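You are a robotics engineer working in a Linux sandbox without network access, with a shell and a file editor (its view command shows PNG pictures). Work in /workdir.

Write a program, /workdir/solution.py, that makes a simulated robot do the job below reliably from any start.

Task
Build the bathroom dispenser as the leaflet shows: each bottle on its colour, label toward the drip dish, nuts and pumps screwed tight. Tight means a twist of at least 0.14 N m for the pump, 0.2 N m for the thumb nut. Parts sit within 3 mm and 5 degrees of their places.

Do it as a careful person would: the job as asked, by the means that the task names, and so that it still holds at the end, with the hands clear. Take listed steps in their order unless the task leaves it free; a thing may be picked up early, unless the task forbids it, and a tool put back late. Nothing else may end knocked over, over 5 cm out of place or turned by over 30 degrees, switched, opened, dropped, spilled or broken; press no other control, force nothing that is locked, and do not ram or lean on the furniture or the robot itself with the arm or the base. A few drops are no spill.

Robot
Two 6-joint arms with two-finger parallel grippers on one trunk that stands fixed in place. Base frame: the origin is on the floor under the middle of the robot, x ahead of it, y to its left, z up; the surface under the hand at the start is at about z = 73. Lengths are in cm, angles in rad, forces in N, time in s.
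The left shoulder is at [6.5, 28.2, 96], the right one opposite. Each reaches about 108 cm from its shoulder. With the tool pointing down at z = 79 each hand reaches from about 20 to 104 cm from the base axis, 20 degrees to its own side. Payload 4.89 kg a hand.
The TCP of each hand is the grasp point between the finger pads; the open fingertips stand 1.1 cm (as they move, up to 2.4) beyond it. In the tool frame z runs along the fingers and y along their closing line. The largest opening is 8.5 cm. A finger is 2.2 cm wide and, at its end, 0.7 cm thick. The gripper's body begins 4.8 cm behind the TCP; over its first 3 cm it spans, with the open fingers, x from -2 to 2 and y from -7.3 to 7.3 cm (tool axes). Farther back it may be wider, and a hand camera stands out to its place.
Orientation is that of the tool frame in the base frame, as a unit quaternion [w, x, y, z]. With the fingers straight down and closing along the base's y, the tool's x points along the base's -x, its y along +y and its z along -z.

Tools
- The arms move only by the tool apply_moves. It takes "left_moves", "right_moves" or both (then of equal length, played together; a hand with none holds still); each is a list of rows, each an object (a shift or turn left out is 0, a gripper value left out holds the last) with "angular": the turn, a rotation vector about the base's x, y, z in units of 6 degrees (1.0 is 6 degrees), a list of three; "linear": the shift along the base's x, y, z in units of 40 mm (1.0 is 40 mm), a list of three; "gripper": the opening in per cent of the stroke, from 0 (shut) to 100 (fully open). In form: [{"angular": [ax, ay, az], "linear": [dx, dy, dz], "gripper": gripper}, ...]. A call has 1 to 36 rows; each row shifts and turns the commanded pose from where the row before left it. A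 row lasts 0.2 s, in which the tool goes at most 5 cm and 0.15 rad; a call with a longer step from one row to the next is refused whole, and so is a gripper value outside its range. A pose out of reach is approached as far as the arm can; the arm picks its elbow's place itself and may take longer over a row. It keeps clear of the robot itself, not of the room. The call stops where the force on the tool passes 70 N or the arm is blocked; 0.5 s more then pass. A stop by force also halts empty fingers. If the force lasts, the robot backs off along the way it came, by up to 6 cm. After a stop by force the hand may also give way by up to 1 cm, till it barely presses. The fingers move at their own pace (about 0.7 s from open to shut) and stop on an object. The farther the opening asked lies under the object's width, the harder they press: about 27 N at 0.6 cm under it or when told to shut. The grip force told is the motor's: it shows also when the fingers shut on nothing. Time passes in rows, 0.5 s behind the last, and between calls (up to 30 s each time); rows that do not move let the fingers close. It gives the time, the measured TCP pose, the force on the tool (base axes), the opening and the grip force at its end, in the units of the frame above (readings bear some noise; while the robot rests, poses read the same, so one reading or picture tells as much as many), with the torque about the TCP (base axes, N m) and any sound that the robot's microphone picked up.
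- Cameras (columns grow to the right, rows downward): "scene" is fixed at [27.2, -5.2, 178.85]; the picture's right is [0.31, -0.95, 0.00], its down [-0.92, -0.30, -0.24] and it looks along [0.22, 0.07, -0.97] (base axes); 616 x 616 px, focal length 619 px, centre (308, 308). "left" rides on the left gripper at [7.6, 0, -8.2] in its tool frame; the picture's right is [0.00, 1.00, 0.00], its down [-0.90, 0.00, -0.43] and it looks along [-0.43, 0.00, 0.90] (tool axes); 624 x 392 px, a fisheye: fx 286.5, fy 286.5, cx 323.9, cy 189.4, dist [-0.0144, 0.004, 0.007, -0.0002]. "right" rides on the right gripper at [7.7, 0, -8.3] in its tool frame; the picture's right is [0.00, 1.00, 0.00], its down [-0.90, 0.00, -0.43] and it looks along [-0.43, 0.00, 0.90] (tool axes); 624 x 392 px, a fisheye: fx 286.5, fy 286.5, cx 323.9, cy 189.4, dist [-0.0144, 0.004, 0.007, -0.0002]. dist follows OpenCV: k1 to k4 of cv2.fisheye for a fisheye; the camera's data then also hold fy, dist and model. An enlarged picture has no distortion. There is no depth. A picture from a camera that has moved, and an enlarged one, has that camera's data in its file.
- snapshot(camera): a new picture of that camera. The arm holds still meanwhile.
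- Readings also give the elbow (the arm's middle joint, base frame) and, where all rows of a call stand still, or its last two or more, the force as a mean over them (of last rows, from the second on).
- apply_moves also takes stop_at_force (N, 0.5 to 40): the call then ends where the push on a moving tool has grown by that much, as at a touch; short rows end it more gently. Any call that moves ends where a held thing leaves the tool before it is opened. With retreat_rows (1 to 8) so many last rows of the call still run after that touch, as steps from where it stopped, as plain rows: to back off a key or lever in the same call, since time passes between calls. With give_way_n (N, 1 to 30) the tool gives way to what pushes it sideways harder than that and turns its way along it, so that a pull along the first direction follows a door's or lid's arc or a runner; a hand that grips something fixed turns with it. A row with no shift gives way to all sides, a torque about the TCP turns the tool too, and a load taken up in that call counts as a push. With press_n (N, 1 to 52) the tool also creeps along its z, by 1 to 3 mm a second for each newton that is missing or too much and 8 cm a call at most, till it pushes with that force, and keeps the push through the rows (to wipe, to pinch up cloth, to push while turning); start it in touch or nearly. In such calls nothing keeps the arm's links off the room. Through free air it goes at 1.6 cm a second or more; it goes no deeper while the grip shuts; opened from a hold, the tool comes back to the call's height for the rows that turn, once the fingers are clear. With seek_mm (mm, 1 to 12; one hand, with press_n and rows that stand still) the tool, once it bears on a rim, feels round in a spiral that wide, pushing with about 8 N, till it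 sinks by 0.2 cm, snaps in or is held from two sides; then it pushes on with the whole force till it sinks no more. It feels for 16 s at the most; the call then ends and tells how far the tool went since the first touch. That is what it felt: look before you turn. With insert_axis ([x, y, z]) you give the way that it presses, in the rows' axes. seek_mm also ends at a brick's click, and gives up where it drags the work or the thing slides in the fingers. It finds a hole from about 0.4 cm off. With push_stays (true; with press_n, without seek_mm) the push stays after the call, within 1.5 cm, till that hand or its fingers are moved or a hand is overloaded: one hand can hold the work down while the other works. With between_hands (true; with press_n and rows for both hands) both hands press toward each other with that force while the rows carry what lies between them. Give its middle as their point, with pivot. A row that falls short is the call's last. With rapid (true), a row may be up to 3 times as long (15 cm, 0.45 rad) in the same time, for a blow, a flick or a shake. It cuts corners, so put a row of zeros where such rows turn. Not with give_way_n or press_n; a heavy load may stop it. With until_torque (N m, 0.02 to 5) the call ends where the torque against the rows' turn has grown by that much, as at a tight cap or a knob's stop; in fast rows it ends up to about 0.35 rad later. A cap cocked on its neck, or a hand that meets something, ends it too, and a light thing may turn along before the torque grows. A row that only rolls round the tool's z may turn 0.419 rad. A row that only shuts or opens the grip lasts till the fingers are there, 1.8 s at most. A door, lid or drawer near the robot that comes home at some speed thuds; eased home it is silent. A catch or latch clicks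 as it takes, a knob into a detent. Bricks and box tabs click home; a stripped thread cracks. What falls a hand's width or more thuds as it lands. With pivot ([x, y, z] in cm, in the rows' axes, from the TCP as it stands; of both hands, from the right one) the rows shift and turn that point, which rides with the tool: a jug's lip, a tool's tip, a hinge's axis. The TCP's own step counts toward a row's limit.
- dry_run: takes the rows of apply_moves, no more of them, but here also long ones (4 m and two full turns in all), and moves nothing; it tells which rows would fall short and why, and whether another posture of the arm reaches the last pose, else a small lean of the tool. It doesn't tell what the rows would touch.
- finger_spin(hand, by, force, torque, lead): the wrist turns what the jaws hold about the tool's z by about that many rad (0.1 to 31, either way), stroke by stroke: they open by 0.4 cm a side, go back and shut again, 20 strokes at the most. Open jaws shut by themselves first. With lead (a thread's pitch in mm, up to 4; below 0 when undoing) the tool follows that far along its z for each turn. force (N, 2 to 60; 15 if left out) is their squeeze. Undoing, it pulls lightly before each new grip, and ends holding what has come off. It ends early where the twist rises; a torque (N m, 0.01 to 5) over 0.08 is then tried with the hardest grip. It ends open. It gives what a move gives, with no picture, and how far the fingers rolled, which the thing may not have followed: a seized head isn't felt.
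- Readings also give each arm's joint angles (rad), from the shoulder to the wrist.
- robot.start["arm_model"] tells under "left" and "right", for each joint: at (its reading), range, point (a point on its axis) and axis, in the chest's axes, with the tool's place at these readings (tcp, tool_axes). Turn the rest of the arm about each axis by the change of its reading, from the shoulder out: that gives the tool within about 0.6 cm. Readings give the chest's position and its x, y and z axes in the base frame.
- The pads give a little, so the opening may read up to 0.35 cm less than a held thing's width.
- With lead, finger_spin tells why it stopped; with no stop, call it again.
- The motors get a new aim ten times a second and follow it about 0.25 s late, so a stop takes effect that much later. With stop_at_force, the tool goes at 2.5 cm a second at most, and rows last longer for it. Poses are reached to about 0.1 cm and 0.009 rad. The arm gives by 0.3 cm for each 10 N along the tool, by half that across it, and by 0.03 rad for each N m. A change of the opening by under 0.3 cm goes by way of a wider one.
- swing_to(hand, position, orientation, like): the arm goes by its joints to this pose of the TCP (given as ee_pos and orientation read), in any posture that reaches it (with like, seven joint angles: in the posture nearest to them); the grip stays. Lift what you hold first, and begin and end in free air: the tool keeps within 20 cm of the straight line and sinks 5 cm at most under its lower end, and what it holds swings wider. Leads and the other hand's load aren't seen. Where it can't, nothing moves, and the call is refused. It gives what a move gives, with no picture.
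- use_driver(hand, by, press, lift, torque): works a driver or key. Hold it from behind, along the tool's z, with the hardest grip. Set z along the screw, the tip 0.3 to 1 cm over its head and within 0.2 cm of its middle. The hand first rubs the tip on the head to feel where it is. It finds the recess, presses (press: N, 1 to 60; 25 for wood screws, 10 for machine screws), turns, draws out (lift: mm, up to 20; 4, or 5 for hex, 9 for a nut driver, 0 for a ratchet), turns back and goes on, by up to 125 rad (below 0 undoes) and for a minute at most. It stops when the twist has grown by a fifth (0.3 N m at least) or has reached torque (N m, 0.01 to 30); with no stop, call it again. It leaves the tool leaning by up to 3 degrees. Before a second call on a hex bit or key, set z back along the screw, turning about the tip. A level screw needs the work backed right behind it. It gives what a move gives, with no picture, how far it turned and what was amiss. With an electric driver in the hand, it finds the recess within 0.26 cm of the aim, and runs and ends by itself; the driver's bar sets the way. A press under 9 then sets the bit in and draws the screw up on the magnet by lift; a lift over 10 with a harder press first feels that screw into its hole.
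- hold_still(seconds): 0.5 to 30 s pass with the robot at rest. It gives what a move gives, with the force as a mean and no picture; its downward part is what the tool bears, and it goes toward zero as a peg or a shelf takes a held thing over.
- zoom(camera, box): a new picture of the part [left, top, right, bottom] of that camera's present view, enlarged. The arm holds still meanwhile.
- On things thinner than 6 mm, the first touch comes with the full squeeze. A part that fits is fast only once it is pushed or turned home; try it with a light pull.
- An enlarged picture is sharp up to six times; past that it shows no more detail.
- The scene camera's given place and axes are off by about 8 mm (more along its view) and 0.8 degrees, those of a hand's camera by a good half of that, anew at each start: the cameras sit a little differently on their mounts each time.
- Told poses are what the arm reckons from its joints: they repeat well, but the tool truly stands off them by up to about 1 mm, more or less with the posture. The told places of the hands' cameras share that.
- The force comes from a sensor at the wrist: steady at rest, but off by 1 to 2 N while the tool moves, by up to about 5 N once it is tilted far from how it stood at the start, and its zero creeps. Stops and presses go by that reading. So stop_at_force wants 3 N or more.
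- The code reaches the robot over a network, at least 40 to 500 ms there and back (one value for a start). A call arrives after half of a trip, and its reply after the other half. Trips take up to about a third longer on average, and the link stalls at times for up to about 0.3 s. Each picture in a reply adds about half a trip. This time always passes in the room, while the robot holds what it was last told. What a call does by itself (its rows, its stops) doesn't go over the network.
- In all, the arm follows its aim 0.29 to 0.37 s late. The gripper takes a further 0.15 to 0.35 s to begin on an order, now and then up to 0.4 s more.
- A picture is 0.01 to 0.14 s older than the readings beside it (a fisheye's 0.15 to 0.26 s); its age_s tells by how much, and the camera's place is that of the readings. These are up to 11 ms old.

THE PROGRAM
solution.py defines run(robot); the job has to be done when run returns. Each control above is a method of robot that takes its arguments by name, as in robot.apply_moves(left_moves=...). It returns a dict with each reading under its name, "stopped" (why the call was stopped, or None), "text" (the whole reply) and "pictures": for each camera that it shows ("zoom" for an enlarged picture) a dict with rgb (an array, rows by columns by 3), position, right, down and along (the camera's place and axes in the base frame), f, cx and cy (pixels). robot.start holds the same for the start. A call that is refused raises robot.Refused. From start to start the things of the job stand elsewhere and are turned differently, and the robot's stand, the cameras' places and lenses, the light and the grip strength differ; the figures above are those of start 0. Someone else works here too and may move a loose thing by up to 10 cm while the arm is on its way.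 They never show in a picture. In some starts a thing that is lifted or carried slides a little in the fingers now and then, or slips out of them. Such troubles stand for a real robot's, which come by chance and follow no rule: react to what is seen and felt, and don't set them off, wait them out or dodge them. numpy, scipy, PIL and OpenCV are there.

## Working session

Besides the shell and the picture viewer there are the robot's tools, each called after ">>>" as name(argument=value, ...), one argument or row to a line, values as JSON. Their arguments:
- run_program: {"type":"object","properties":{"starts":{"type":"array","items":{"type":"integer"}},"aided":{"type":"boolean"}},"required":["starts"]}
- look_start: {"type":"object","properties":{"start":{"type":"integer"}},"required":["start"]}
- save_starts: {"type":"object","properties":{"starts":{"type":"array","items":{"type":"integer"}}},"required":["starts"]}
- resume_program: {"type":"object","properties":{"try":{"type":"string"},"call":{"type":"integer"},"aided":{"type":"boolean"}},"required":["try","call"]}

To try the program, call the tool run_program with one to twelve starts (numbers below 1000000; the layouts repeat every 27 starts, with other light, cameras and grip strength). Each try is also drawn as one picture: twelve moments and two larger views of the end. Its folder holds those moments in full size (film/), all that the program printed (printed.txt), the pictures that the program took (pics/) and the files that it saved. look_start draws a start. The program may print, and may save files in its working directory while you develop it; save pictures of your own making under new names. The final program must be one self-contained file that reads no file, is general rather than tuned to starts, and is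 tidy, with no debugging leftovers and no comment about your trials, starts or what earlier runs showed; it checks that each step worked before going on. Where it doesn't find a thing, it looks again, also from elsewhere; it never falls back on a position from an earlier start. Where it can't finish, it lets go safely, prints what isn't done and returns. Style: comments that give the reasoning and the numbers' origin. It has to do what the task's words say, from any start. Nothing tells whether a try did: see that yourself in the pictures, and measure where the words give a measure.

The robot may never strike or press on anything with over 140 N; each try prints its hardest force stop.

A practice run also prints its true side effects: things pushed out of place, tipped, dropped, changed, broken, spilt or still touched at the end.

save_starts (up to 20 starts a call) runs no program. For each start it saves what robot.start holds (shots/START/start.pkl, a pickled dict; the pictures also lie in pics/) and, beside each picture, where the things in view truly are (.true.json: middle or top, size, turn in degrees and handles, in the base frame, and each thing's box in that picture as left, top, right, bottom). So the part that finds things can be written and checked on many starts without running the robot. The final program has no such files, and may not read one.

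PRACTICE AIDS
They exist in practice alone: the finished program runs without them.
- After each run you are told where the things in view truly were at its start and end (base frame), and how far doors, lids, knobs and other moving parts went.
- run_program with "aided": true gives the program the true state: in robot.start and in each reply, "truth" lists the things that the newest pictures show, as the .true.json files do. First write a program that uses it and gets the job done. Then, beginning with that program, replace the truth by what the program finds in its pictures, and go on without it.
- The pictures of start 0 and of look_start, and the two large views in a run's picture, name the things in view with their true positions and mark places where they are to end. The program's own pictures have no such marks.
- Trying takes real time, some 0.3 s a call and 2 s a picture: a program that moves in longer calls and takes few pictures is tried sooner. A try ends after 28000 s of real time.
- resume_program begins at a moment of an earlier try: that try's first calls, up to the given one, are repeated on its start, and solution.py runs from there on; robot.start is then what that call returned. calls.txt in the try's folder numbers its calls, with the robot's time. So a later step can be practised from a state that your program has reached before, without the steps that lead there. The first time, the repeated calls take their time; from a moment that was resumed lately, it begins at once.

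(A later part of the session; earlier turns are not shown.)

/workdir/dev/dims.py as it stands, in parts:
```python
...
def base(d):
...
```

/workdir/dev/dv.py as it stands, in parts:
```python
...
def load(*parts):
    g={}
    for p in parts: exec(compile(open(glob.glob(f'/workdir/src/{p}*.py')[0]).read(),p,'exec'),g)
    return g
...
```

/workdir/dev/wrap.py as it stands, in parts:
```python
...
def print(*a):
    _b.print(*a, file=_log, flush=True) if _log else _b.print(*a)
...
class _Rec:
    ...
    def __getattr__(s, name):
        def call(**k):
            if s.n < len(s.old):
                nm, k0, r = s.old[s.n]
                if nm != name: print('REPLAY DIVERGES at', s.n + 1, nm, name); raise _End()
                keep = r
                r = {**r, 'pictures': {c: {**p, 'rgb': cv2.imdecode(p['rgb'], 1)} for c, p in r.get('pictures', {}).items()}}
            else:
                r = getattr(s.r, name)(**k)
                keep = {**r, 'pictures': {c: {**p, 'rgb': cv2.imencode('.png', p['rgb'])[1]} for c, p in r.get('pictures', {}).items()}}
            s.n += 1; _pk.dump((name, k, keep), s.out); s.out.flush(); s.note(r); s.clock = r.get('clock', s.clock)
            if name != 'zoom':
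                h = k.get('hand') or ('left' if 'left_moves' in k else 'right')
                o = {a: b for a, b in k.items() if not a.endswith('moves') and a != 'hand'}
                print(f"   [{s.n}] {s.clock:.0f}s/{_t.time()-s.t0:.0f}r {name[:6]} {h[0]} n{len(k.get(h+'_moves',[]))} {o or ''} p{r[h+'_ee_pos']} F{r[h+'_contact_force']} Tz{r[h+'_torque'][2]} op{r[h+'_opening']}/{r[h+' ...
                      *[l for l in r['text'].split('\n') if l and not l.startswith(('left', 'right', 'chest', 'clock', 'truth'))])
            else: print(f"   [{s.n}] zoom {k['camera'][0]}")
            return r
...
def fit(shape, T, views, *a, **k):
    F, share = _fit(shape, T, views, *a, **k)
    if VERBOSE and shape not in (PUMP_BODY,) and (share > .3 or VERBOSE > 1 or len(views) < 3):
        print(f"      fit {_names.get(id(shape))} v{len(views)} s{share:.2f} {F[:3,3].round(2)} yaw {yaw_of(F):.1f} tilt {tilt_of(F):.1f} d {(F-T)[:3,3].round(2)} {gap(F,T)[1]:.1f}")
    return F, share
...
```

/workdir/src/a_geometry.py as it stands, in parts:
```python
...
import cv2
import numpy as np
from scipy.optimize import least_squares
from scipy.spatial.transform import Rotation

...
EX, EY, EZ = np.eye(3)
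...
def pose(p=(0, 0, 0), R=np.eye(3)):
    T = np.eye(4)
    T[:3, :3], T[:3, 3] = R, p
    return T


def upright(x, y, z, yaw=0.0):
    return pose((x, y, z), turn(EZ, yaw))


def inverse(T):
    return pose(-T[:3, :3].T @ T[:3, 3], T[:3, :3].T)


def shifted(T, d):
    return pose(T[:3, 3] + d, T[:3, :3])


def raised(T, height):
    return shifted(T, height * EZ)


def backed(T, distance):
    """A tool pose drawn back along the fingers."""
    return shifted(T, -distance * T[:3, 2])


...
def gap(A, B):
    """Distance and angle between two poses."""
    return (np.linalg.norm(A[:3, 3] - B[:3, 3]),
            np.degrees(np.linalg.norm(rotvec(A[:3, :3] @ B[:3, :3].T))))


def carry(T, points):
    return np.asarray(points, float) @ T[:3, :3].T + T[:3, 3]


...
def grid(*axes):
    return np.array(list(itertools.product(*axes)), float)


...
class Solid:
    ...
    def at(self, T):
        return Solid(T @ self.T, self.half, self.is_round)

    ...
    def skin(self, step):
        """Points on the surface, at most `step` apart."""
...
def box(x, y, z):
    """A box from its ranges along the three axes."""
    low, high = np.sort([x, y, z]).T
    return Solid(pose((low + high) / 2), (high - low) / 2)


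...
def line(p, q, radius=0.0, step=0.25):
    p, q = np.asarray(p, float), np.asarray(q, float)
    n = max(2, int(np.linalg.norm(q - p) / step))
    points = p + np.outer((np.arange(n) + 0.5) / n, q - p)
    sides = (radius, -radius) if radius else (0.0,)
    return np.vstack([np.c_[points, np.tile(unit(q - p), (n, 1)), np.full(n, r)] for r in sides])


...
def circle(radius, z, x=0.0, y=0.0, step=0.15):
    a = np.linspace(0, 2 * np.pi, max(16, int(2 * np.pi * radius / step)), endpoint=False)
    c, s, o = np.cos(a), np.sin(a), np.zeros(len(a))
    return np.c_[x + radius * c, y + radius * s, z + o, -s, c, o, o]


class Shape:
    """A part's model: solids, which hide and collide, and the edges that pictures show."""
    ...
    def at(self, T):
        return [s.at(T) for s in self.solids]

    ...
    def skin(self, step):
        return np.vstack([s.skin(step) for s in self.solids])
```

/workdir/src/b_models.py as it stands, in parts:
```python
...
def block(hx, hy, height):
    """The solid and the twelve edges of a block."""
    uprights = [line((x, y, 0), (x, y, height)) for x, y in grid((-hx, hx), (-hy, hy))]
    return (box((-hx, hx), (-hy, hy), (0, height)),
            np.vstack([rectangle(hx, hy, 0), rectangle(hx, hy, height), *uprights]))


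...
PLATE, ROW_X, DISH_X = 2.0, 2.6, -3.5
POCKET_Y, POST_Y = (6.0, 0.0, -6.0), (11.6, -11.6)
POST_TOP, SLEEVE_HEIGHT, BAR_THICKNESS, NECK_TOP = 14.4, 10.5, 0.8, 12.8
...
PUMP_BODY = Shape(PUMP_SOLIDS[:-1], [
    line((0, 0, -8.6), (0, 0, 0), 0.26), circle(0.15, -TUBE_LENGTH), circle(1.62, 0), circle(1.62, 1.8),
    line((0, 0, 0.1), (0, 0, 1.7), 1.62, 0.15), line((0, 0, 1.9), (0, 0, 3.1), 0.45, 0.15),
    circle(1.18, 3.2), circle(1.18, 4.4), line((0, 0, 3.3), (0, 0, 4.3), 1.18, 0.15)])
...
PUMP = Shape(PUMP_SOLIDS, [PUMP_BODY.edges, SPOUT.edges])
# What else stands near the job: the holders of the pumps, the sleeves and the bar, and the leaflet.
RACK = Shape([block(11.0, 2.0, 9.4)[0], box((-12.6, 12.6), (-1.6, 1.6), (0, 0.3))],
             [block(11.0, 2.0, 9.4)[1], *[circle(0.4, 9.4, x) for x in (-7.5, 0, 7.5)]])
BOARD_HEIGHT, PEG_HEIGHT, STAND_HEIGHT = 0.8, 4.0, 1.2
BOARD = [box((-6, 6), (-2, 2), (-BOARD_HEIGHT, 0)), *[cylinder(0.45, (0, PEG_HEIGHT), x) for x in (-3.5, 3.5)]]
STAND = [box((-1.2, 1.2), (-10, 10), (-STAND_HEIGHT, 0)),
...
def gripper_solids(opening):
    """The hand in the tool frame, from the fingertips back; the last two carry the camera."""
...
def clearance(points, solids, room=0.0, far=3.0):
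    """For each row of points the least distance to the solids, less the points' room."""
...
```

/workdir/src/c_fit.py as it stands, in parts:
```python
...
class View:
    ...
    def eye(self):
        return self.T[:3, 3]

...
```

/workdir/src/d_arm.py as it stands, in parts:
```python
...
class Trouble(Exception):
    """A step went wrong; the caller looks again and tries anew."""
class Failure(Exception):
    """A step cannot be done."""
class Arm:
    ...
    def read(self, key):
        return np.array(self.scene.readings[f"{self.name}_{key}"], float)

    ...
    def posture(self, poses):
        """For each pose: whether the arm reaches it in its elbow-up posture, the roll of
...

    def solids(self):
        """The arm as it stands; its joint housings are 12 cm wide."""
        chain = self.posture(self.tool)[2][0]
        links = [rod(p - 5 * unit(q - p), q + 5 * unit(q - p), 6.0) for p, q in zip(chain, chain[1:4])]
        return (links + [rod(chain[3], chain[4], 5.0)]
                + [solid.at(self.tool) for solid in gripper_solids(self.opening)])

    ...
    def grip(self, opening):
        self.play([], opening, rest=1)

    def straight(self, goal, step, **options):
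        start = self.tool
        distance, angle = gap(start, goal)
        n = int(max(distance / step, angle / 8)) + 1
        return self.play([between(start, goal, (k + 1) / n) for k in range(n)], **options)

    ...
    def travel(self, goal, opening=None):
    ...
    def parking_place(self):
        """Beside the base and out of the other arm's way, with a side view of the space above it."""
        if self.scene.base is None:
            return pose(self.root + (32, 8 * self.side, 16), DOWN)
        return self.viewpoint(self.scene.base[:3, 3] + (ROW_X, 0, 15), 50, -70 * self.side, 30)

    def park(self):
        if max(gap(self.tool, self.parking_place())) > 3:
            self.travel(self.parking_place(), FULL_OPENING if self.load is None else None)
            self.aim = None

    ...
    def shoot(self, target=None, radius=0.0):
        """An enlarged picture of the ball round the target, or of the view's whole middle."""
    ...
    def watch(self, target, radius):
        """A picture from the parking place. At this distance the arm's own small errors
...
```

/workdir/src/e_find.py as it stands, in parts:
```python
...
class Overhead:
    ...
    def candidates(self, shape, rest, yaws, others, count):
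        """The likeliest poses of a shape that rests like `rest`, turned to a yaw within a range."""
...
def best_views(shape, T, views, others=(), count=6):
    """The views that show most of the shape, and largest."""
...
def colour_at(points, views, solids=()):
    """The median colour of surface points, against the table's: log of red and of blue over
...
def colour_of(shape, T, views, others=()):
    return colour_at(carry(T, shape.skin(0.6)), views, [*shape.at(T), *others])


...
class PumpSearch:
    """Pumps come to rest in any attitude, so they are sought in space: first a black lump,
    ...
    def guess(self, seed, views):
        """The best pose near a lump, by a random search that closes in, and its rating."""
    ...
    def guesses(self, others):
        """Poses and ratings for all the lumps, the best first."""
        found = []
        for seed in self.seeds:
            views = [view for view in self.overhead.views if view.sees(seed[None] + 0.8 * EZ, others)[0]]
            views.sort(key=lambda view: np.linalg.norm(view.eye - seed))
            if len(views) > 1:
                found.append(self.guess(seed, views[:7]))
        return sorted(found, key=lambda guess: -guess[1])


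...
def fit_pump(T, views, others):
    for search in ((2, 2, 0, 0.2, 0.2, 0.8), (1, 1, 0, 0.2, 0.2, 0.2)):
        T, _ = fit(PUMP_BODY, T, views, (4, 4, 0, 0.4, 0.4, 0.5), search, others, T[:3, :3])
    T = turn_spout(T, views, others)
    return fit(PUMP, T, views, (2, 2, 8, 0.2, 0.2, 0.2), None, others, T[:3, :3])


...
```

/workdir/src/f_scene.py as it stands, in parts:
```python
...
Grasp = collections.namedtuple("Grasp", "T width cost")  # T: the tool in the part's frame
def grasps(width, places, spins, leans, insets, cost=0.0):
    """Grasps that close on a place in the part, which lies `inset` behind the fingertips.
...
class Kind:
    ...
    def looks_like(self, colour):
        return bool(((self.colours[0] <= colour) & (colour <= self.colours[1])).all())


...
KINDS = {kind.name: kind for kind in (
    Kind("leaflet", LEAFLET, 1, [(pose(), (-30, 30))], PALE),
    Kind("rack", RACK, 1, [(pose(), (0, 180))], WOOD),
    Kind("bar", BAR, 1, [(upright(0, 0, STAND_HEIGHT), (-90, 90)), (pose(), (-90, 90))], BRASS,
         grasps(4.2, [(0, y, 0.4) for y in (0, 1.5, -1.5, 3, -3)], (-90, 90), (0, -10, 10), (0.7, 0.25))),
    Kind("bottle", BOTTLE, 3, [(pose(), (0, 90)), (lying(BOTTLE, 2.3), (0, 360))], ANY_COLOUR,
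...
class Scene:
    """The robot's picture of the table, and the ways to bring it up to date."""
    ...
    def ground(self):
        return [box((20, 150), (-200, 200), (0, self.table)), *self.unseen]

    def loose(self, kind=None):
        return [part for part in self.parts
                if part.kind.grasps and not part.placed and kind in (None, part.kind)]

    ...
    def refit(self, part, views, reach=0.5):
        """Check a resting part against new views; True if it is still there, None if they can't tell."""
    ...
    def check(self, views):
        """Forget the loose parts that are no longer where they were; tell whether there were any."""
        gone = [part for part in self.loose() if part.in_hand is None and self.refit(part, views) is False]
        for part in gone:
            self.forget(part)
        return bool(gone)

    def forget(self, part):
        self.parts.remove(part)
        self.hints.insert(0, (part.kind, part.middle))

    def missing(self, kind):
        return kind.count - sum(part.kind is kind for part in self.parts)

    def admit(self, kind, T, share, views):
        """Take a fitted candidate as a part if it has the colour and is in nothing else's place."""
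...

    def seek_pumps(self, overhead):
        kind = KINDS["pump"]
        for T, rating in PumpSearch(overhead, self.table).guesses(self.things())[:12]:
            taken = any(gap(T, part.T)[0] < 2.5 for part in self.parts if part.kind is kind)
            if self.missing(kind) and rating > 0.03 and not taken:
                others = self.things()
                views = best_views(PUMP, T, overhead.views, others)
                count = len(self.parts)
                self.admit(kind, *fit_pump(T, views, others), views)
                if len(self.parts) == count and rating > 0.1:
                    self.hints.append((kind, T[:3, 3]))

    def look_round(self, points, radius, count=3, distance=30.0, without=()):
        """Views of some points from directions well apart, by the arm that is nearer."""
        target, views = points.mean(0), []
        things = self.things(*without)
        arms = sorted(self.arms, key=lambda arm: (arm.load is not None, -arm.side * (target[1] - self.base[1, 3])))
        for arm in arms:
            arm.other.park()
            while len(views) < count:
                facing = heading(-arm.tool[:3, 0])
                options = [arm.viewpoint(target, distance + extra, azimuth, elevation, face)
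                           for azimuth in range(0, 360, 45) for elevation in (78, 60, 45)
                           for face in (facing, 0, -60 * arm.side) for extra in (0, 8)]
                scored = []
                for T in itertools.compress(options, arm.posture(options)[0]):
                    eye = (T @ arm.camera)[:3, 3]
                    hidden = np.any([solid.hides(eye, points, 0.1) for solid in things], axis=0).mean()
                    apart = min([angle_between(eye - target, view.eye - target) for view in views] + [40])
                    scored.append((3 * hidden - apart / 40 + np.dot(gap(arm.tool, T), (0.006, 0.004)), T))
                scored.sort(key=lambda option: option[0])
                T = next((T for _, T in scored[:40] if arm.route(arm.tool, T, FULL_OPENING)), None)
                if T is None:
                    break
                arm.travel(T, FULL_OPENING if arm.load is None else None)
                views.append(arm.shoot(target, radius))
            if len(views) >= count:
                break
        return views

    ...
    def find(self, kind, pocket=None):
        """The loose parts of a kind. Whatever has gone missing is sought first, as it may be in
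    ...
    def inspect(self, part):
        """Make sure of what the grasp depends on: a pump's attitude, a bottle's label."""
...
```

View /workdir/dev/v.png

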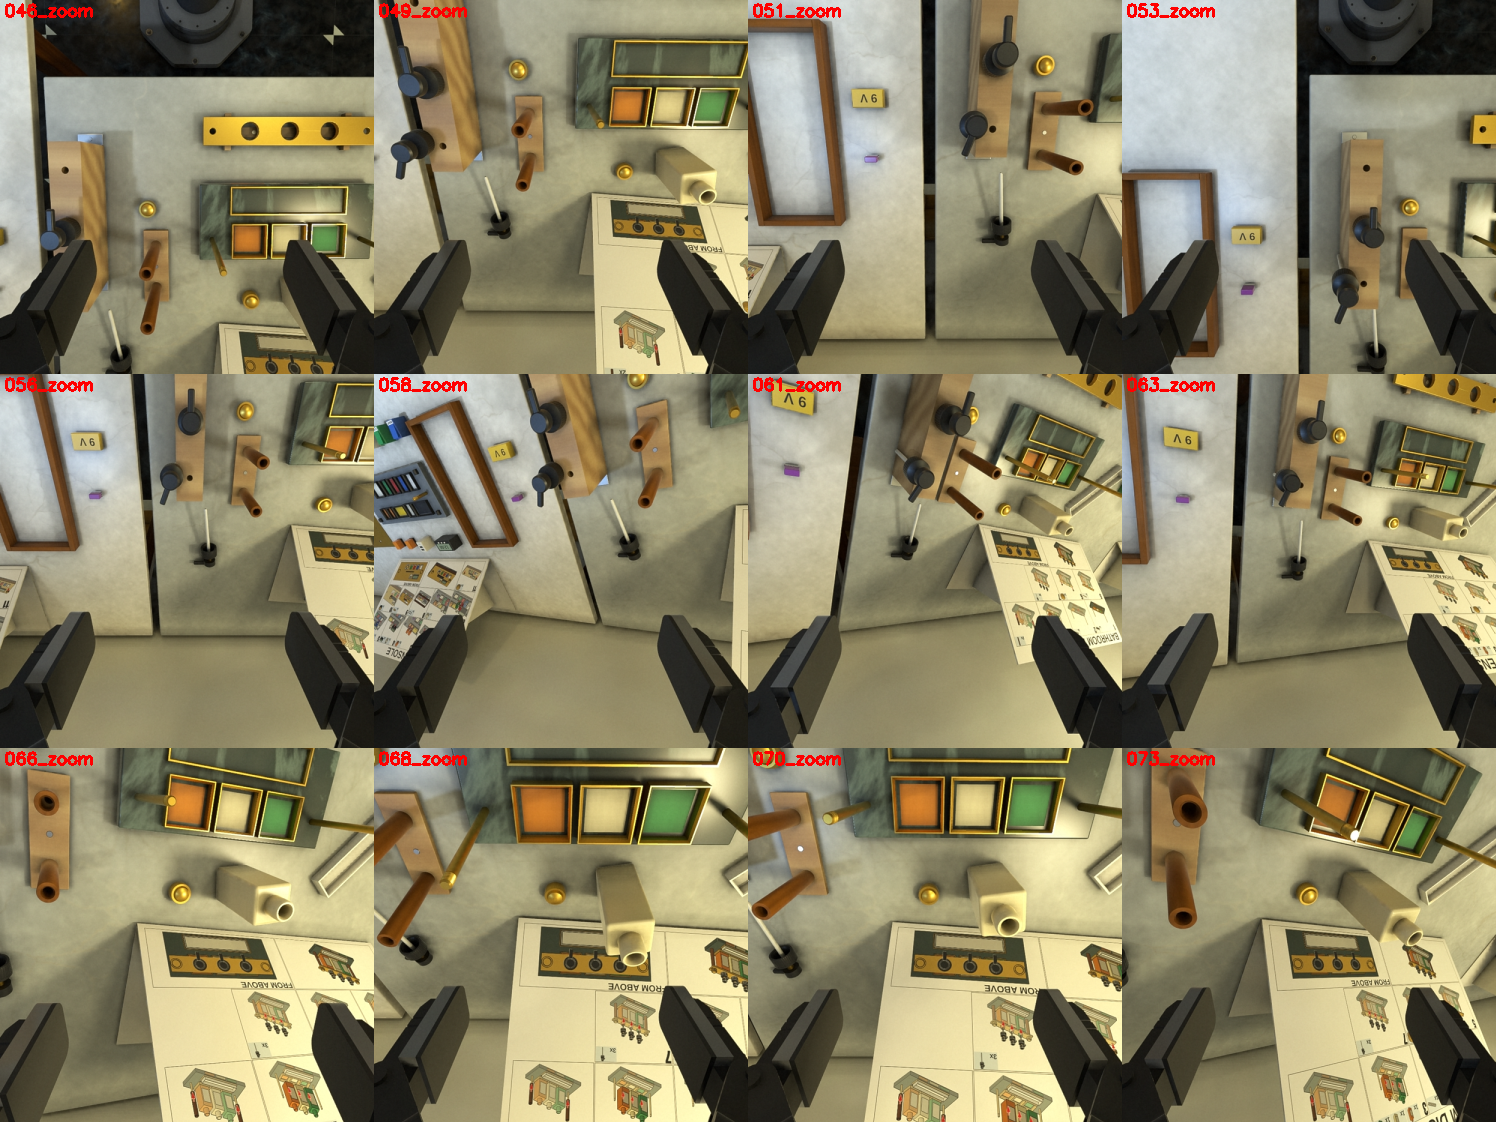

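```bash
cd /workdir; python3 - <<'E'
p='/workdir/src/f_scene.py'; s=open(p).read()
a=s.index("    def seek_pumps("); b=s.index("    def look_round(")
s=s[:a]+'''    def seek_pumps(self, overhead):
        kind = KINDS["pump"]
        guesses = PumpSearch(overhead, self.table).guesses(self.things())[:10]
        # A pump that stands on the rack shows no tube, but its round head.
        on_rack = overhead.candidates(PUMP_BODY, upright(0, 0, self.table + RACK_HEIGHT), (0, 0), self.things(), 5)
        for T, rating in sorted(guesses + [(T, 0.2) for T in on_rack], key=lambda guess: -guess[1]):
            others = self.things()
            if not self.missing(kind) or rating < 0.03 or clearance(carry(T, [[0.9 * EZ]]), others)[0] < 0.6:
                continue
            views = best_views(PUMP, T, overhead.views, others)
            T, share = fit_pump(T, views, others)
            # A true pump rests on something and is black all over its collar and head.
            black = colour_of(PUMP_BODY, T, views, others, lambda points: points[:, 2] > 0)
            if clearance(carry(T, PUMP.skin(0.6))[None], others + self.ground()[:1])[0] < 0.8 and kind.looks_like(black):
                if share > 0.5 and len(views) > 1:
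                    self.admit(kind, T, share, views)
                elif share > 0.3:
                    self.hints.append((kind, T[:3, 3]))

'''+s[b:]
s=s.replace("black = colour_of(PUMP_BODY, T, views, others, lambda points: points[:, 2] > 0)","black = colour_at(carry(T, PUMP.solids[0].skin(0.5)), views, PUMP.at(T) + others)")
s=s.replace("is black all over its collar and head","has a black collar")
open(p,'w').write(s)
p='/workdir/src/b_models.py'; s=open(p).read()
s=s.replace('''RACK = Shape([block(11.0, 2.0, 9.4)[0], box((-12.6, 12.6), (-1.6, 1.6), (0, 0.3))],
             [block(11.0, 2.0, 9.4)[1], *[circle(0.4, 9.4, x) for x in (-7.5, 0, 7.5)]])
BOARD_HEIGHT, PEG_HEIGHT, STAND_HEIGHT = 0.8, 4.0, 1.2
''','''RACK_HEIGHT, BOARD_HEIGHT, PEG_HEIGHT, STAND_HEIGHT = 9.4, 0.8, 4.0, 1.2
RACK = Shape([block(11.0, 2.0, RACK_HEIGHT)[0], box((-12.6, 12.6), (-1.6, 1.6), (0, 0.3))],
             [block(11.0, 2.0, RACK_HEIGHT)[1], *[circle(0.4, RACK_HEIGHT, x) for x in (-7.5, 0, 7.5)]])
''')
open(p,'w').write(s)
p='/workdir/src/e_find.py'; s=open(p).read()
s=s.replace("for search in ((2, 2, 0, 0.2, 0.2, 0.8), (1, 1, 0, 0.2, 0.2, 0.2)):","for search in ((5, 5, 0, 0.2, 0.2, 0.8), (1.5, 1.5, 0, 0.2, 0.2, 0.2)):")
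s=s.replace("            if len(views) > 1:\n                found.append","            if len(views) > 1 and clearance(seed[None, None], others)[0] > 0.3:\n                found.append")
open(p,'w').write(s)
E
cat > src/g_plan.py <<'E'


# ----------------------------------------------------------------------------
# Choosing a grasp that works both where a part is and where it is to go
# ----------------------------------------------------------------------------
Plan = collections.namedtuple("Plan", "cost arm grasp opening goal")
Goal = collections.namedtuple("Goal", "T cost")

HOVER = 7.0  # the hand comes in and leaves along its fingers, over this distance
RELEASE = 0.9  # the fingers open by this much to let go
LEAST = 0.08  # clearance below which a pose is rejected; calibrated poses are good to about this


def lift_off(shape, T, solids):
    """How far a part must rise from T to have 1.5 cm of room, or None."""
    rises = np.arange(2.0, 20.0, 1.0)
    room = clearance(carry(T, shape.skin(0.8))[None] + rises[:, None, None] * EZ, solids)
    tight = np.flatnonzero(room < 1.5)
    first = tight[-1] + 1 if len(tight) else 0
    return rises[first] if first < len(rises) else None


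class Planner:
    """Searches the grasps of one part, the cheapest first. `ignore` are parts that count as gone."""

    def __init__(self, scene, part, T=None, ignore=()):
        self.scene, self.part = scene, part
        self.T = part.T if T is None else T
        self.ground, self.things = scene.ground(), scene.things(part, *ignore)
        self.picks, self.places = {}, {}

    def effort(self, arm, poses):
        """A slanted or rolled hand is slower and has less reach left; infinite if out of reach."""
        ok, roll, _ = arm.posture(poses)
        ok &= arm.posture(poses + 5 * (pose(EZ) - np.eye(4)))[0]
        slant = np.degrees(np.arccos(np.clip(-poses[:, 2, 2], -1, 1)))
        across = np.maximum(-arm.side * (poses[:, 1, 3] - self.scene.base[1, 3]), 0)
        cost = (slant / 60) ** 2 + (roll / 160) ** 2 * 0.6 + across / 25 + 4 * np.abs(poses[:, 2, 1])
        return np.where(ok & (slant < 76), cost, np.inf)

    def passage(self, arm, T, grasp, opening, rise):
        """The least room beside other things, for a hand that passes to or from the part at T
        with open fingers and lifts or lowers it with shut ones; None if there is none."""
        tool = T @ grasp.T
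        own = self.part.shape.at(T)
        parked = arm.other.solids(arm.other.parking_place())
        shut = [raised(tool, z) for z in (0, 1.5, rise / 2, rise)]
        free = [backed(tool, d) for d in (0, 1.0, 2.2, 4.0, HOVER)]
        if arm.room(tool, grasp.width + 0.4, own + self.ground)[0] < LEAST:
            return None
        room = 9
        for poses, width, mine in ((shut, grasp.width, []), (free, opening, own)):
            room = min(room, arm.room(poses, width, self.things + parked).min())
            if room < LEAST or arm.room(poses, width, self.ground + mine).min() < LEAST:
                return None
        return room

    def pick(self, arm, index):
        """The opening and the penalty for taking the part with a grasp, or None."""
        if (arm, index) not in self.picks:
            grasp, found = self.part.kind.grasps[index], None
            for play, penalty in ((1.8, 0.0), (0.9, 0.6)):
                room = self.passage(arm, self.T, grasp, grasp.width + play, self.rise)
                if room is not None:
                    option = (penalty + 3 * max(0.7 - room, 0), grasp.width + play)
                    found = min(found or option, option)
                    if room > 0.7:
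                        break
            self.picks[arm, index] = found
        return self.picks[arm, index]

    def place(self, arm, grasp, T):
        key = (arm, grasp.width, *np.round(T @ grasp.T, 2).ravel(), *np.round(T[:3, 0] * (self.part.shape is PUMP), 1))
        if key not in self.places:
            rise = self.rise_at(*np.round(T[:3].ravel(), 2))
            room = rise and self.passage(arm, T, grasp, grasp.width + RELEASE, rise)
            self.places[key] = room and 2 * max(0.4 - room, 0)
        return self.places[key]

    @functools.cache
    def rise_at(self, *numbers):
        return lift_off(self.part.shape, np.vstack([np.reshape(numbers, (3, 4)), [0, 0, 0, 1]]), self.things + self.ground)

    @property
    def rise(self):
        return self.rise_at(*np.round(self.T[:3].ravel(), 2))

    def best(self, goals, accept=None, patience=400):
        """The cheapest plan that takes the part to one of the goals, or None."""
        if self.rise is None:
            return None
        all_grasps = self.part.kind.grasps
        G, own = np.array([g.T for g in all_grasps]), np.array([g.cost for g in all_grasps])
        options = []
        for arm in self.scene.arms:
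            start = own + self.effort(arm, self.T @ G)
            usable = np.flatnonzero(start < 5 + own.min())
            for k, goal in enumerate(goals):
                cost = start[usable] + goal.cost + self.effort(arm, goal.T @ G[usable])
                options += [(c, arm.side, i, k) for c, i in zip(cost, usable) if c < 99]
        best = None
        for cost, side, i, k in sorted(options):
            if (best and cost >= best.cost) or len(self.picks) + len(self.places) > patience * (1 if best else 4):
                break
            arm = self.scene.arms[side < 0]
            pick = self.pick(arm, i)
            if pick is None or (best and cost + pick[0] >= best.cost):
                continue
            place = self.place(arm, all_grasps[i], goals[k].T)
            if place is not None and (not best or cost + pick[0] + place < best.cost):
                if accept is None or accept(k):
                    best = Plan(cost + pick[0] + place, arm, all_grasps[i], pick[1], goals[k].T)
        return best

    def carry_on(self, arm, grasp, goals):
        """The best goal for a part that is already in the hand, or None."""
        costs = self.effort(arm, np.array([goal.T @ grasp.T for goal in goals])) + [goal.cost for goal in goals]
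        for k in np.argsort(costs)[:60]:
            if costs[k] < 99 and self.place(arm, grasp, goals[k].T) is not None:
                return goals[k].T
        return None


def resting_places(scene, part, avoid=None, count=10):
    """Goals on bare table with room all round, in front and near the part if possible."""
    things = scene.things(part)
    rests = [rest for rest, _ in part.kind.rests]
    if part.kind.name in ("bottle", "nut"):
        rests = rests[:1]
    elif part.kind.name in ("bar", "sleeve"):
        rests = rests[1:]
    bare = scipy.spatial.cKDTree(scene.bare[:, :2])
    around = grid((-2.5, 2.5), (-2.5, 2.5))
    options = []
    for yaw in range(0, 360, 30):
        R = upright(0, 0, 0, yaw)
        outline_ = carry(R @ rests[0], part.shape.skin(2.5))[None] + scene.bare[:, None]
        room = clearance(outline_, things, far=7.0)
        on_table = (bare.query(outline_[:, ::3, None, :2] + around)[0] < 1.5).all((1, 2))
        cost = ((7.0 - room) / 3 + np.linalg.norm(scene.bare - part.middle, axis=1) / 40
                + np.maximum(scene.bare[:, 0] - 62, 0) / 15)
        if avoid is not None:
            cost += np.maximum(18 - np.linalg.norm(scene.bare - avoid, axis=1), 0)
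        chosen = []
        for i in np.argsort(cost):
            if on_table[i] and room[i] > 2.0 and all(np.linalg.norm(scene.bare[i] - p) > 7 for p in chosen):
                chosen.append(scene.bare[i])
                options += [Goal(shifted(R @ rest, scene.bare[i]), cost[i] + 0.3 * (k > 1) * k)
                            for k, rest in enumerate(rests)]
                if len(chosen) == 4:
                    break
    return options


def blockers(scene, part):
    """The loose parts near a part, the nearest first, and those that lie over it."""
    points = carry(part.T, part.shape.skin(0.8))
    near = [(clearance(points[None], other.solids, far=12.0)[0], other) for other in scene.loose() if other is not part]
    near = [other for distance, other in sorted(near, key=lambda pair: pair[0]) if distance < 12.0]
    above = points[None] + np.arange(0.5, 12, 0.5)[:, None, None] * EZ
    return near, [other for other in near if clearance(above, other.solids).min() < -0.1]
E
cat > src/h_steps.py <<'E'


# ----------------------------------------------------------------------------
# Handling one part
# ----------------------------------------------------------------------------
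TOUCH = 7.0  # N; the wrist sensor is off by up to 5 N in a slanted hand
CREEP, CRAWL = 0.45, 0.18  # cm per row: just under the guarded speed limit, and where a touch is due


def holds(arm, width):
    # The pads give by up to 0.35 cm.
    return -0.45 < arm.opening - width < 0.3 and arm.read("grip_force") > 5


def drop_from_mind(scene, arm):
    """The load has left the hand: it is sought below where that happened."""
    part, arm.load = arm.load, None
    part.T, part.in_hand = arm.tool @ part.in_hand, None
    scene.forget(part)


def check_hold(scene, arm):
    if not holds(arm, arm.load.width):
        name = arm.load.kind.name
        drop_from_mind(scene, arm)
        raise Trouble(f"the {name} has left the fingers")


def pick(scene, part, plan):
    arm, grasp = plan.arm, plan.grasp
    arm.other.park()
    planned = part.T
    arm.travel(backed(part.T @ grasp.T, HOVER), plan.opening)
    # Things may have been moved while the arm was on its way.
    view = arm.shoot(part.middle, part.shape.radius + 3)
    if scene.check([view]) or gap(part.T, planned)[0] > 0.4:
        raise Trouble("things have moved")
    tool = part.T @ grasp.T
    stopped = arm.straight(backed(tool, 3.5), 1.5) or arm.straight(tool, CREEP, stop_at_force=TOUCH)
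    if not stopped or gap(arm.tool, tool)[0] < 0.25:
        arm.grip(0)
    if not holds(arm, grasp.width):
        arm.grip(plan.opening)
        arm.straight(backed(arm.tool, HOVER), 1.5)
        scene.forget(part)
        raise Trouble(f"the fingers missed the {part.kind.name}")
    # The fingers centre the part between them.
    part.in_hand, part.width, arm.load = inverse(arm.tool) @ part.T, grasp.width, part
    part.in_hand[1, 3] = inverse(grasp.T)[1, 3]
    rise = lift_off(part.shape, part.T, scene.things(part) + scene.ground()) or 12.0
    stopped = arm.straight(raised(arm.tool, 1.5), CREEP, stop_at_force=25)
    stopped = stopped or arm.straight(raised(arm.tool, rise - 1.5), 1.5)
    check_hold(scene, arm)
    if stopped:
        release(scene, arm)
        scene.forget(part)
        raise Trouble(f"the {part.kind.name} is caught on something")


def measure_hold(scene, arm):
    """Find how the part sits in the fingers, with the hand's own camera and the other hand's."""
    part, tool = arm.load, arm.tool
    T = tool @ part.in_hand
    middle = carry(T, part.shape.middle)
    views = [arm.shoot(middle, part.shape.radius + 1), arm.other.watch(middle, part.shape.radius + 1)]
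    # Between flat pads a part can only slide, and swing about the closing line.
    shape = Shape([solid.at(part.in_hand) for solid in part.shape.solids], [moved_edges(part.shape, part.in_hand)])
    others = scene.things()
    for search in ((0, 3, 0, 0.3, 0, 0.4), (0, 15, 0, 1.2, 0, 1.5)):
        moved, share = fit(shape, tool, views, (0.5, 3, 1.0, 0.3, 0.06, 0.3), search, others, tool[:3, :3])
        if share > 0.5:
            break
    if share < 0.35:
        raise Trouble(f"the {part.kind.name} does not show in the fingers")
    part.in_hand = inverse(tool) @ moved @ part.in_hand


def moved_edges(shape, T):
    return np.c_[carry(T, shape.edges[:, :3]), shape.edges[:, 3:6] @ T[:3, :3].T, shape.edges[:, 6]]


def lower(arm, seat, touches):
    """Lower the tool onto `seat`, slowly at the heights over it where a touch may come.
    Return how far above the seat it ended."""
    start = arm.tool
    height, poses = start[2, 3] - seat[2, 3], []
    while height > -0.3:
        height -= CRAWL if any(-0.35 < height - z < 0.6 for z in (0, *touches)) else CREEP
        poses.append(raised(seat, height))
    arm.play(poses, stop_at_force=TOUCH)
    # The arm gives by 0.03 cm per N, so that much of the height is not the part's.
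    return arm.tool[2, 3] - seat[2, 3]


def release(scene, arm):
    part = arm.load
    part.T, part.in_hand, arm.load = arm.tool @ part.in_hand, None, None
    arm.grip(part.width + RELEASE)
    arm.straight(backed(arm.tool, HOVER), 1.5, rest=2)


def bring(scene, arm, goals, goal=None):
    """Carry the load to above one of the goals and line it up; return the goal and the tool's pose there."""
    part = arm.load
    arm.other.park()
    for measured in (False, True):
        planner = Planner(scene, part)
        grasp = Grasp(inverse(part.in_hand), part.width, 0)
        if goal is None or planner.place(arm, grasp, goal) is None:
            goal = planner.carry_on(arm, grasp, goals)
        if goal is None:
            raise Trouble(f"the {part.kind.name} sits too badly in the fingers")
        above = raised(goal @ grasp.T, lift_off(part.shape, goal, planner.things + planner.ground))
        arm.travel(above)
        check_hold(scene, arm)
        if not measured:
            measure_hold(scene, arm)
    return goal, goal @ grasp.T


def set_down(scene, arm, goals=None, goal=None):
    """Put the load on the table and see how it has come to rest."""
    part = arm.load
    _, seat = bring(scene, arm, goals or resting_places(scene, part), goal)
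    lower(arm, seat, ())
    release(scene, arm)
    if part.kind.name == "pump":  # it rolls till its spout touches
        part.known = False
        scene.inspect(part)
    elif not scene.refit(part, [arm.shoot(part.middle, part.shape.radius + 3)]):
        scene.forget(part)


def move_aside(scene, part, avoid=None, accept=None):
    """Take a part to a free place on the table; False if no grasp does that."""
    scene.inspect(part)
    goals = resting_places(scene, part, avoid)
    plan = Planner(scene, part).best(goals, accept and functools.cache(lambda k: accept(goals[k].T)))
    if plan:
        pick(scene, part, plan)
        set_down(scene, plan.arm, goals, plan.goal)
    return bool(plan)


def fetch(scene, kind, pocket, goals):
    """Get a part into a hand with a grasp that suits one of the goals; return the plan.
    On the way it may have to be laid down and taken anew, or another part moved aside."""
    for _ in range(4):
        parts = scene.find(kind, pocket)
        near, over = zip(*[blockers(scene, part) for part in parts])
        plans = []
        for part, covers in zip(parts, over):
            if kind.name == "bottle":
                scene.inspect(part)
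            plans.append(None if covers else Planner(scene, part).best(goals))
        if any(plans):
            plan, part = min(((plan, part) for plan, part in zip(plans, parts) if plan), key=lambda pair: pair[0].cost)
            if not part.known and kind.name == "pump":
                scene.inspect(part)
                plan = Planner(scene, part).best(goals)
            if plan:
                pick(scene, part, plan)
                return plan
            continue
        for part, others, covers in zip(parts, near, over):
            if any(move_aside(scene, other, part.middle) for other in covers):
                break
            if move_aside(scene, part, accept=lambda T: Planner(scene, part, T).best(goals, patience=30)):
                break
            if any(move_aside(scene, other, part.middle) for other in others):
                break
        else:
            raise Failure(f"there is no way to take hold of the {kind.name}")
    raise Trouble(f"the {kind.name} is still not in a hand")


def insert(scene, arm, goals, goal, touches, slack):
    """Lower the load into its place; it has to get to within `slack` of the seat."""
    part = arm.load
    for miss in ((0, 0), (0, 0), (0.12, 0), (-0.12, 0), (0, 0.12), (0, -0.12)):
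        goal, seat = bring(scene, arm, goals, goal)
        above = arm.tool
        left = lower(arm, shifted(seat, (*miss, 0)), touches)
        check_hold(scene, arm)
        if left < slack:
            return
        print(f"The {part.kind.name} stopped {left:.1f} cm short; lifting it to try again.")
        arm.straight(above, 1.0)
    raise Trouble(f"the {part.kind.name} does not go in")


def sits(scene, arm, part, seats):
    """Look whether a part that was just let go sits at one of the seats; note its pose."""
    views = [arm.shoot(part.middle, part.shape.radius + 1), arm.other.watch(part.middle, part.shape.radius + 1)]
    seat = min(seats, key=lambda T: gap(T, part.T)[1])
    others = scene.things(part)
    part.T, share = fit(part.shape, seat, views, (1.5, 1.5, 2, 0.2, 0.2, 0.2), (0, 0, 0, 0.2, 0.2, 0.8), others)
    distance, angle = gap(part.T, seat)
    print(f"The {part.kind.name} sits {10 * distance:.1f} mm and {angle:.1f} degrees off its place.")
    # The task allows 3 mm and 5 degrees; the measure itself is good to about 0.5 mm.
    return share > 0.35 and distance < 0.26 and angle < 4.0


def install(scene, name, seats, touches, pocket=None, short=0.0, finish=None):
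    """Fetch a part and put it on one of its seats (Goals); try until the pictures confirm it.

    `touches` are the heights over the seat at which it enters something; it is let go
    `short` above the seat. `finish` does what has to follow, such as screwing.
    """
    kind = KINDS[name]
    goals = [Goal(raised(seat.T, short), seat.cost) for seat in seats]
    for _ in range(7):
        try:
            for arm in scene.arms:
                if arm.load is not None:
                    check_hold(scene, arm)
                    set_down(scene, arm)
            plan = fetch(scene, kind, pocket, goals)
            arm, part = plan.arm, plan.arm.load
            insert(scene, arm, goals, plan.goal, touches, 0.3)
            if finish:
                finish(scene, arm, part)
            else:
                release(scene, arm)
                if not sits(scene, arm, part, [seat.T for seat in seats]):
                    raise Trouble(f"the {name} does not sit right")
            part.placed = True
            return part
        except Trouble as trouble:
            print(f"! Trying again, since {trouble}.")
    raise Failure(f"the {name} could not be put in place")


def seats_at(scene, x, y, z, yaws=(0,)):
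    return [Goal(scene.base @ upright(x, y, z, yaw), 0.0) for yaw in yaws]
E
cat > src/z_run.py <<'E'


# ----------------------------------------------------------------------------
# The job, in the leaflet's order
# ----------------------------------------------------------------------------
ROUND = range(0, 360, 15)
BAR_Z = PLATE + SLEEVE_HEIGHT


def put_dish(scene):
    install(scene, "dish", seats_at(scene, DISH_X, 0, PLATE, (0, 180)), [0.7])


def put_bottles(scene):
    for pocket in (2, 1, 0):
        install(scene, "bottle", seats_at(scene, ROW_X, POCKET_Y[pocket], PLATE), [1.3], pocket)


def put_sleeves(scene):
    for y in POST_Y:
        install(scene, "sleeve", seats_at(scene, ROW_X, y, PLATE, ROUND), [POST_TOP - PLATE])


def put_bar(scene):
    install(scene, "bar", seats_at(scene, ROW_X, 0, BAR_Z, (0, 180)),
            [POST_TOP - BAR_Z - 0.5, PLATE + NECK_TOP - BAR_Z - 0.5], short=0.5)


def run(robot):
    scene = Scene(robot)
    steps = [("finding the parts", Scene.survey), ("the drip dish", put_dish), ("the bottles", put_bottles),
             ("the sleeves", put_sleeves), ("the lock bar", put_bar)]
    try:
        while steps:
            steps[0][1](scene)
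            steps.pop(0)
    except (Failure, Trouble) as failure:
        print(f"Not done, since {failure}: {', '.join(name for name, _ in steps)}.")
E
python3 - <<'E'
p='/workdir/src/a_geometry.py'; s=open(p).read()
s=s.replace("import numpy as np\n","import numpy as np\nimport scipy.spatial\n")
open(p,'w').write(s)
p='/workdir/src/d_arm.py'; s=open(p).read()
s=s.replace('''    def solids(self):
        """The arm as it stands; its joint housings are 12 cm wide."""
        chain = self.posture(self.tool)[2][0]''','''    def solids(self, tool=None):
        """The arm as it stands, or with the tool at a pose; its joint housings are 12 cm wide."""
        tool = self.tool if tool is None else tool
        chain = self.posture(tool)[2][0]''').replace("[solid.at(self.tool) for solid in gripper_solids(self.opening)])","[solid.at(tool) for solid in gripper_solids(self.opening)])")
open(p,'w').write(s)
E
python3 dev/build.py s2.py wrap.py; python3 dev/replay.py runs/016_start22 54; grep -v "apply_\|zoom" /tmp/replay/016_start22/log.txt | grep -i "pump\|!" | head -30
```

```text
1935 lines
e 1386, in find
    self.search_near(self.hints.pop(0)[1])
    ~~~~~~~~~~~~~~~~^^^^^^^^^^^^^^^^^^^^^^
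  File "/workdir/solution.py", line 1364, in search_near
    views = self.look_round(np.array([[*place[:2], max(place[2], self.table + 3)]]), 22, 4, 36)
  File "/workdir/solution.py", line 1356, in look_round
    arm.travel(T, FULL_OPENING if arm.load is None else None)
    ~~~~~~~~~~^^^^^^^^^^^^^^^^^^^^^^^^^^^^^^^^^^^^^^^^^^^^^^^
  File "/workdir/solution.py", line 738, in travel
    raise Trouble(f"the {self.name} arm did not arrive ({stopped})")
Trouble: the right arm did not arrive (None)

real 26 cpu 35
! missing {'pump': 1} 4
      fit PUMP v4 s0.71 [ 92.79 -15.56  75.04] yaw -84.9 tilt 100.4 d [ 0.01 -0.   -0.01] 0.3
      fit PUMP v1 s0.36 [ 85.8  -20.16  91.26] yaw -63.8 tilt 133.6 d [ 0.    0.01 -0.01] 2.5
      fit PUMP v2 s0.28 [ 74.89 -26.57  83.43] yaw -172.5 tilt 18.6 d [-0.04 -0.01  0.06] 1.9
      fit PUMP v2 s0.30 [ 68.99 -26.86  86.24] yaw -4.8 tilt 126.0 d [ 0.03 -0.    0.02] 1.1
      fit PUMP v3 s0.33 [ 76.14 -22.1   83.85] yaw 44.3 tilt 114.8 d [-0.    0.    0.01] 1.1
      fit PUMP v5 s0.33 [45.96 16.   81.15] yaw -95.3 tilt 24.3 d [-0.01  0.   -0.03] 1.9
      fit PUMP v3 s0.71 [ 77.03 -22.02  82.33] yaw -20.2 tilt 2.6 d [0.01 0.   0.02] 3.8
      fit PUMP v1 s0.42 [58.98 57.16 82.04] yaw 176.6 tilt 7.3 d [-0.01  0.01 -0.04] 0.8
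      fit PUMP v2 s0.21 [ 73.9  -33.37  81.82] yaw -24.3 tilt 6.4 d [ 0.01 -0.01 -0.02] 0.1
      fit PUMP v4 s0.35 [ 69.63 -19.67  85.76] yaw -83.3 tilt 161.7 d [ 0.02 -0.02 -0.03] 4.3
      fit PUMP v6 s0.31 [ 48.05 -12.12  76.67] yaw -76.1 tilt 149.1 d [-0.01 -0.01 -0.04] 0.4
pump [ 92.79 -15.56  75.04] -85 100 None
pump [ 77.03 -22.02  82.33] -20 3 None
! missing {'pump': 1} 4
    sc.find(KINDS['pump'])
```

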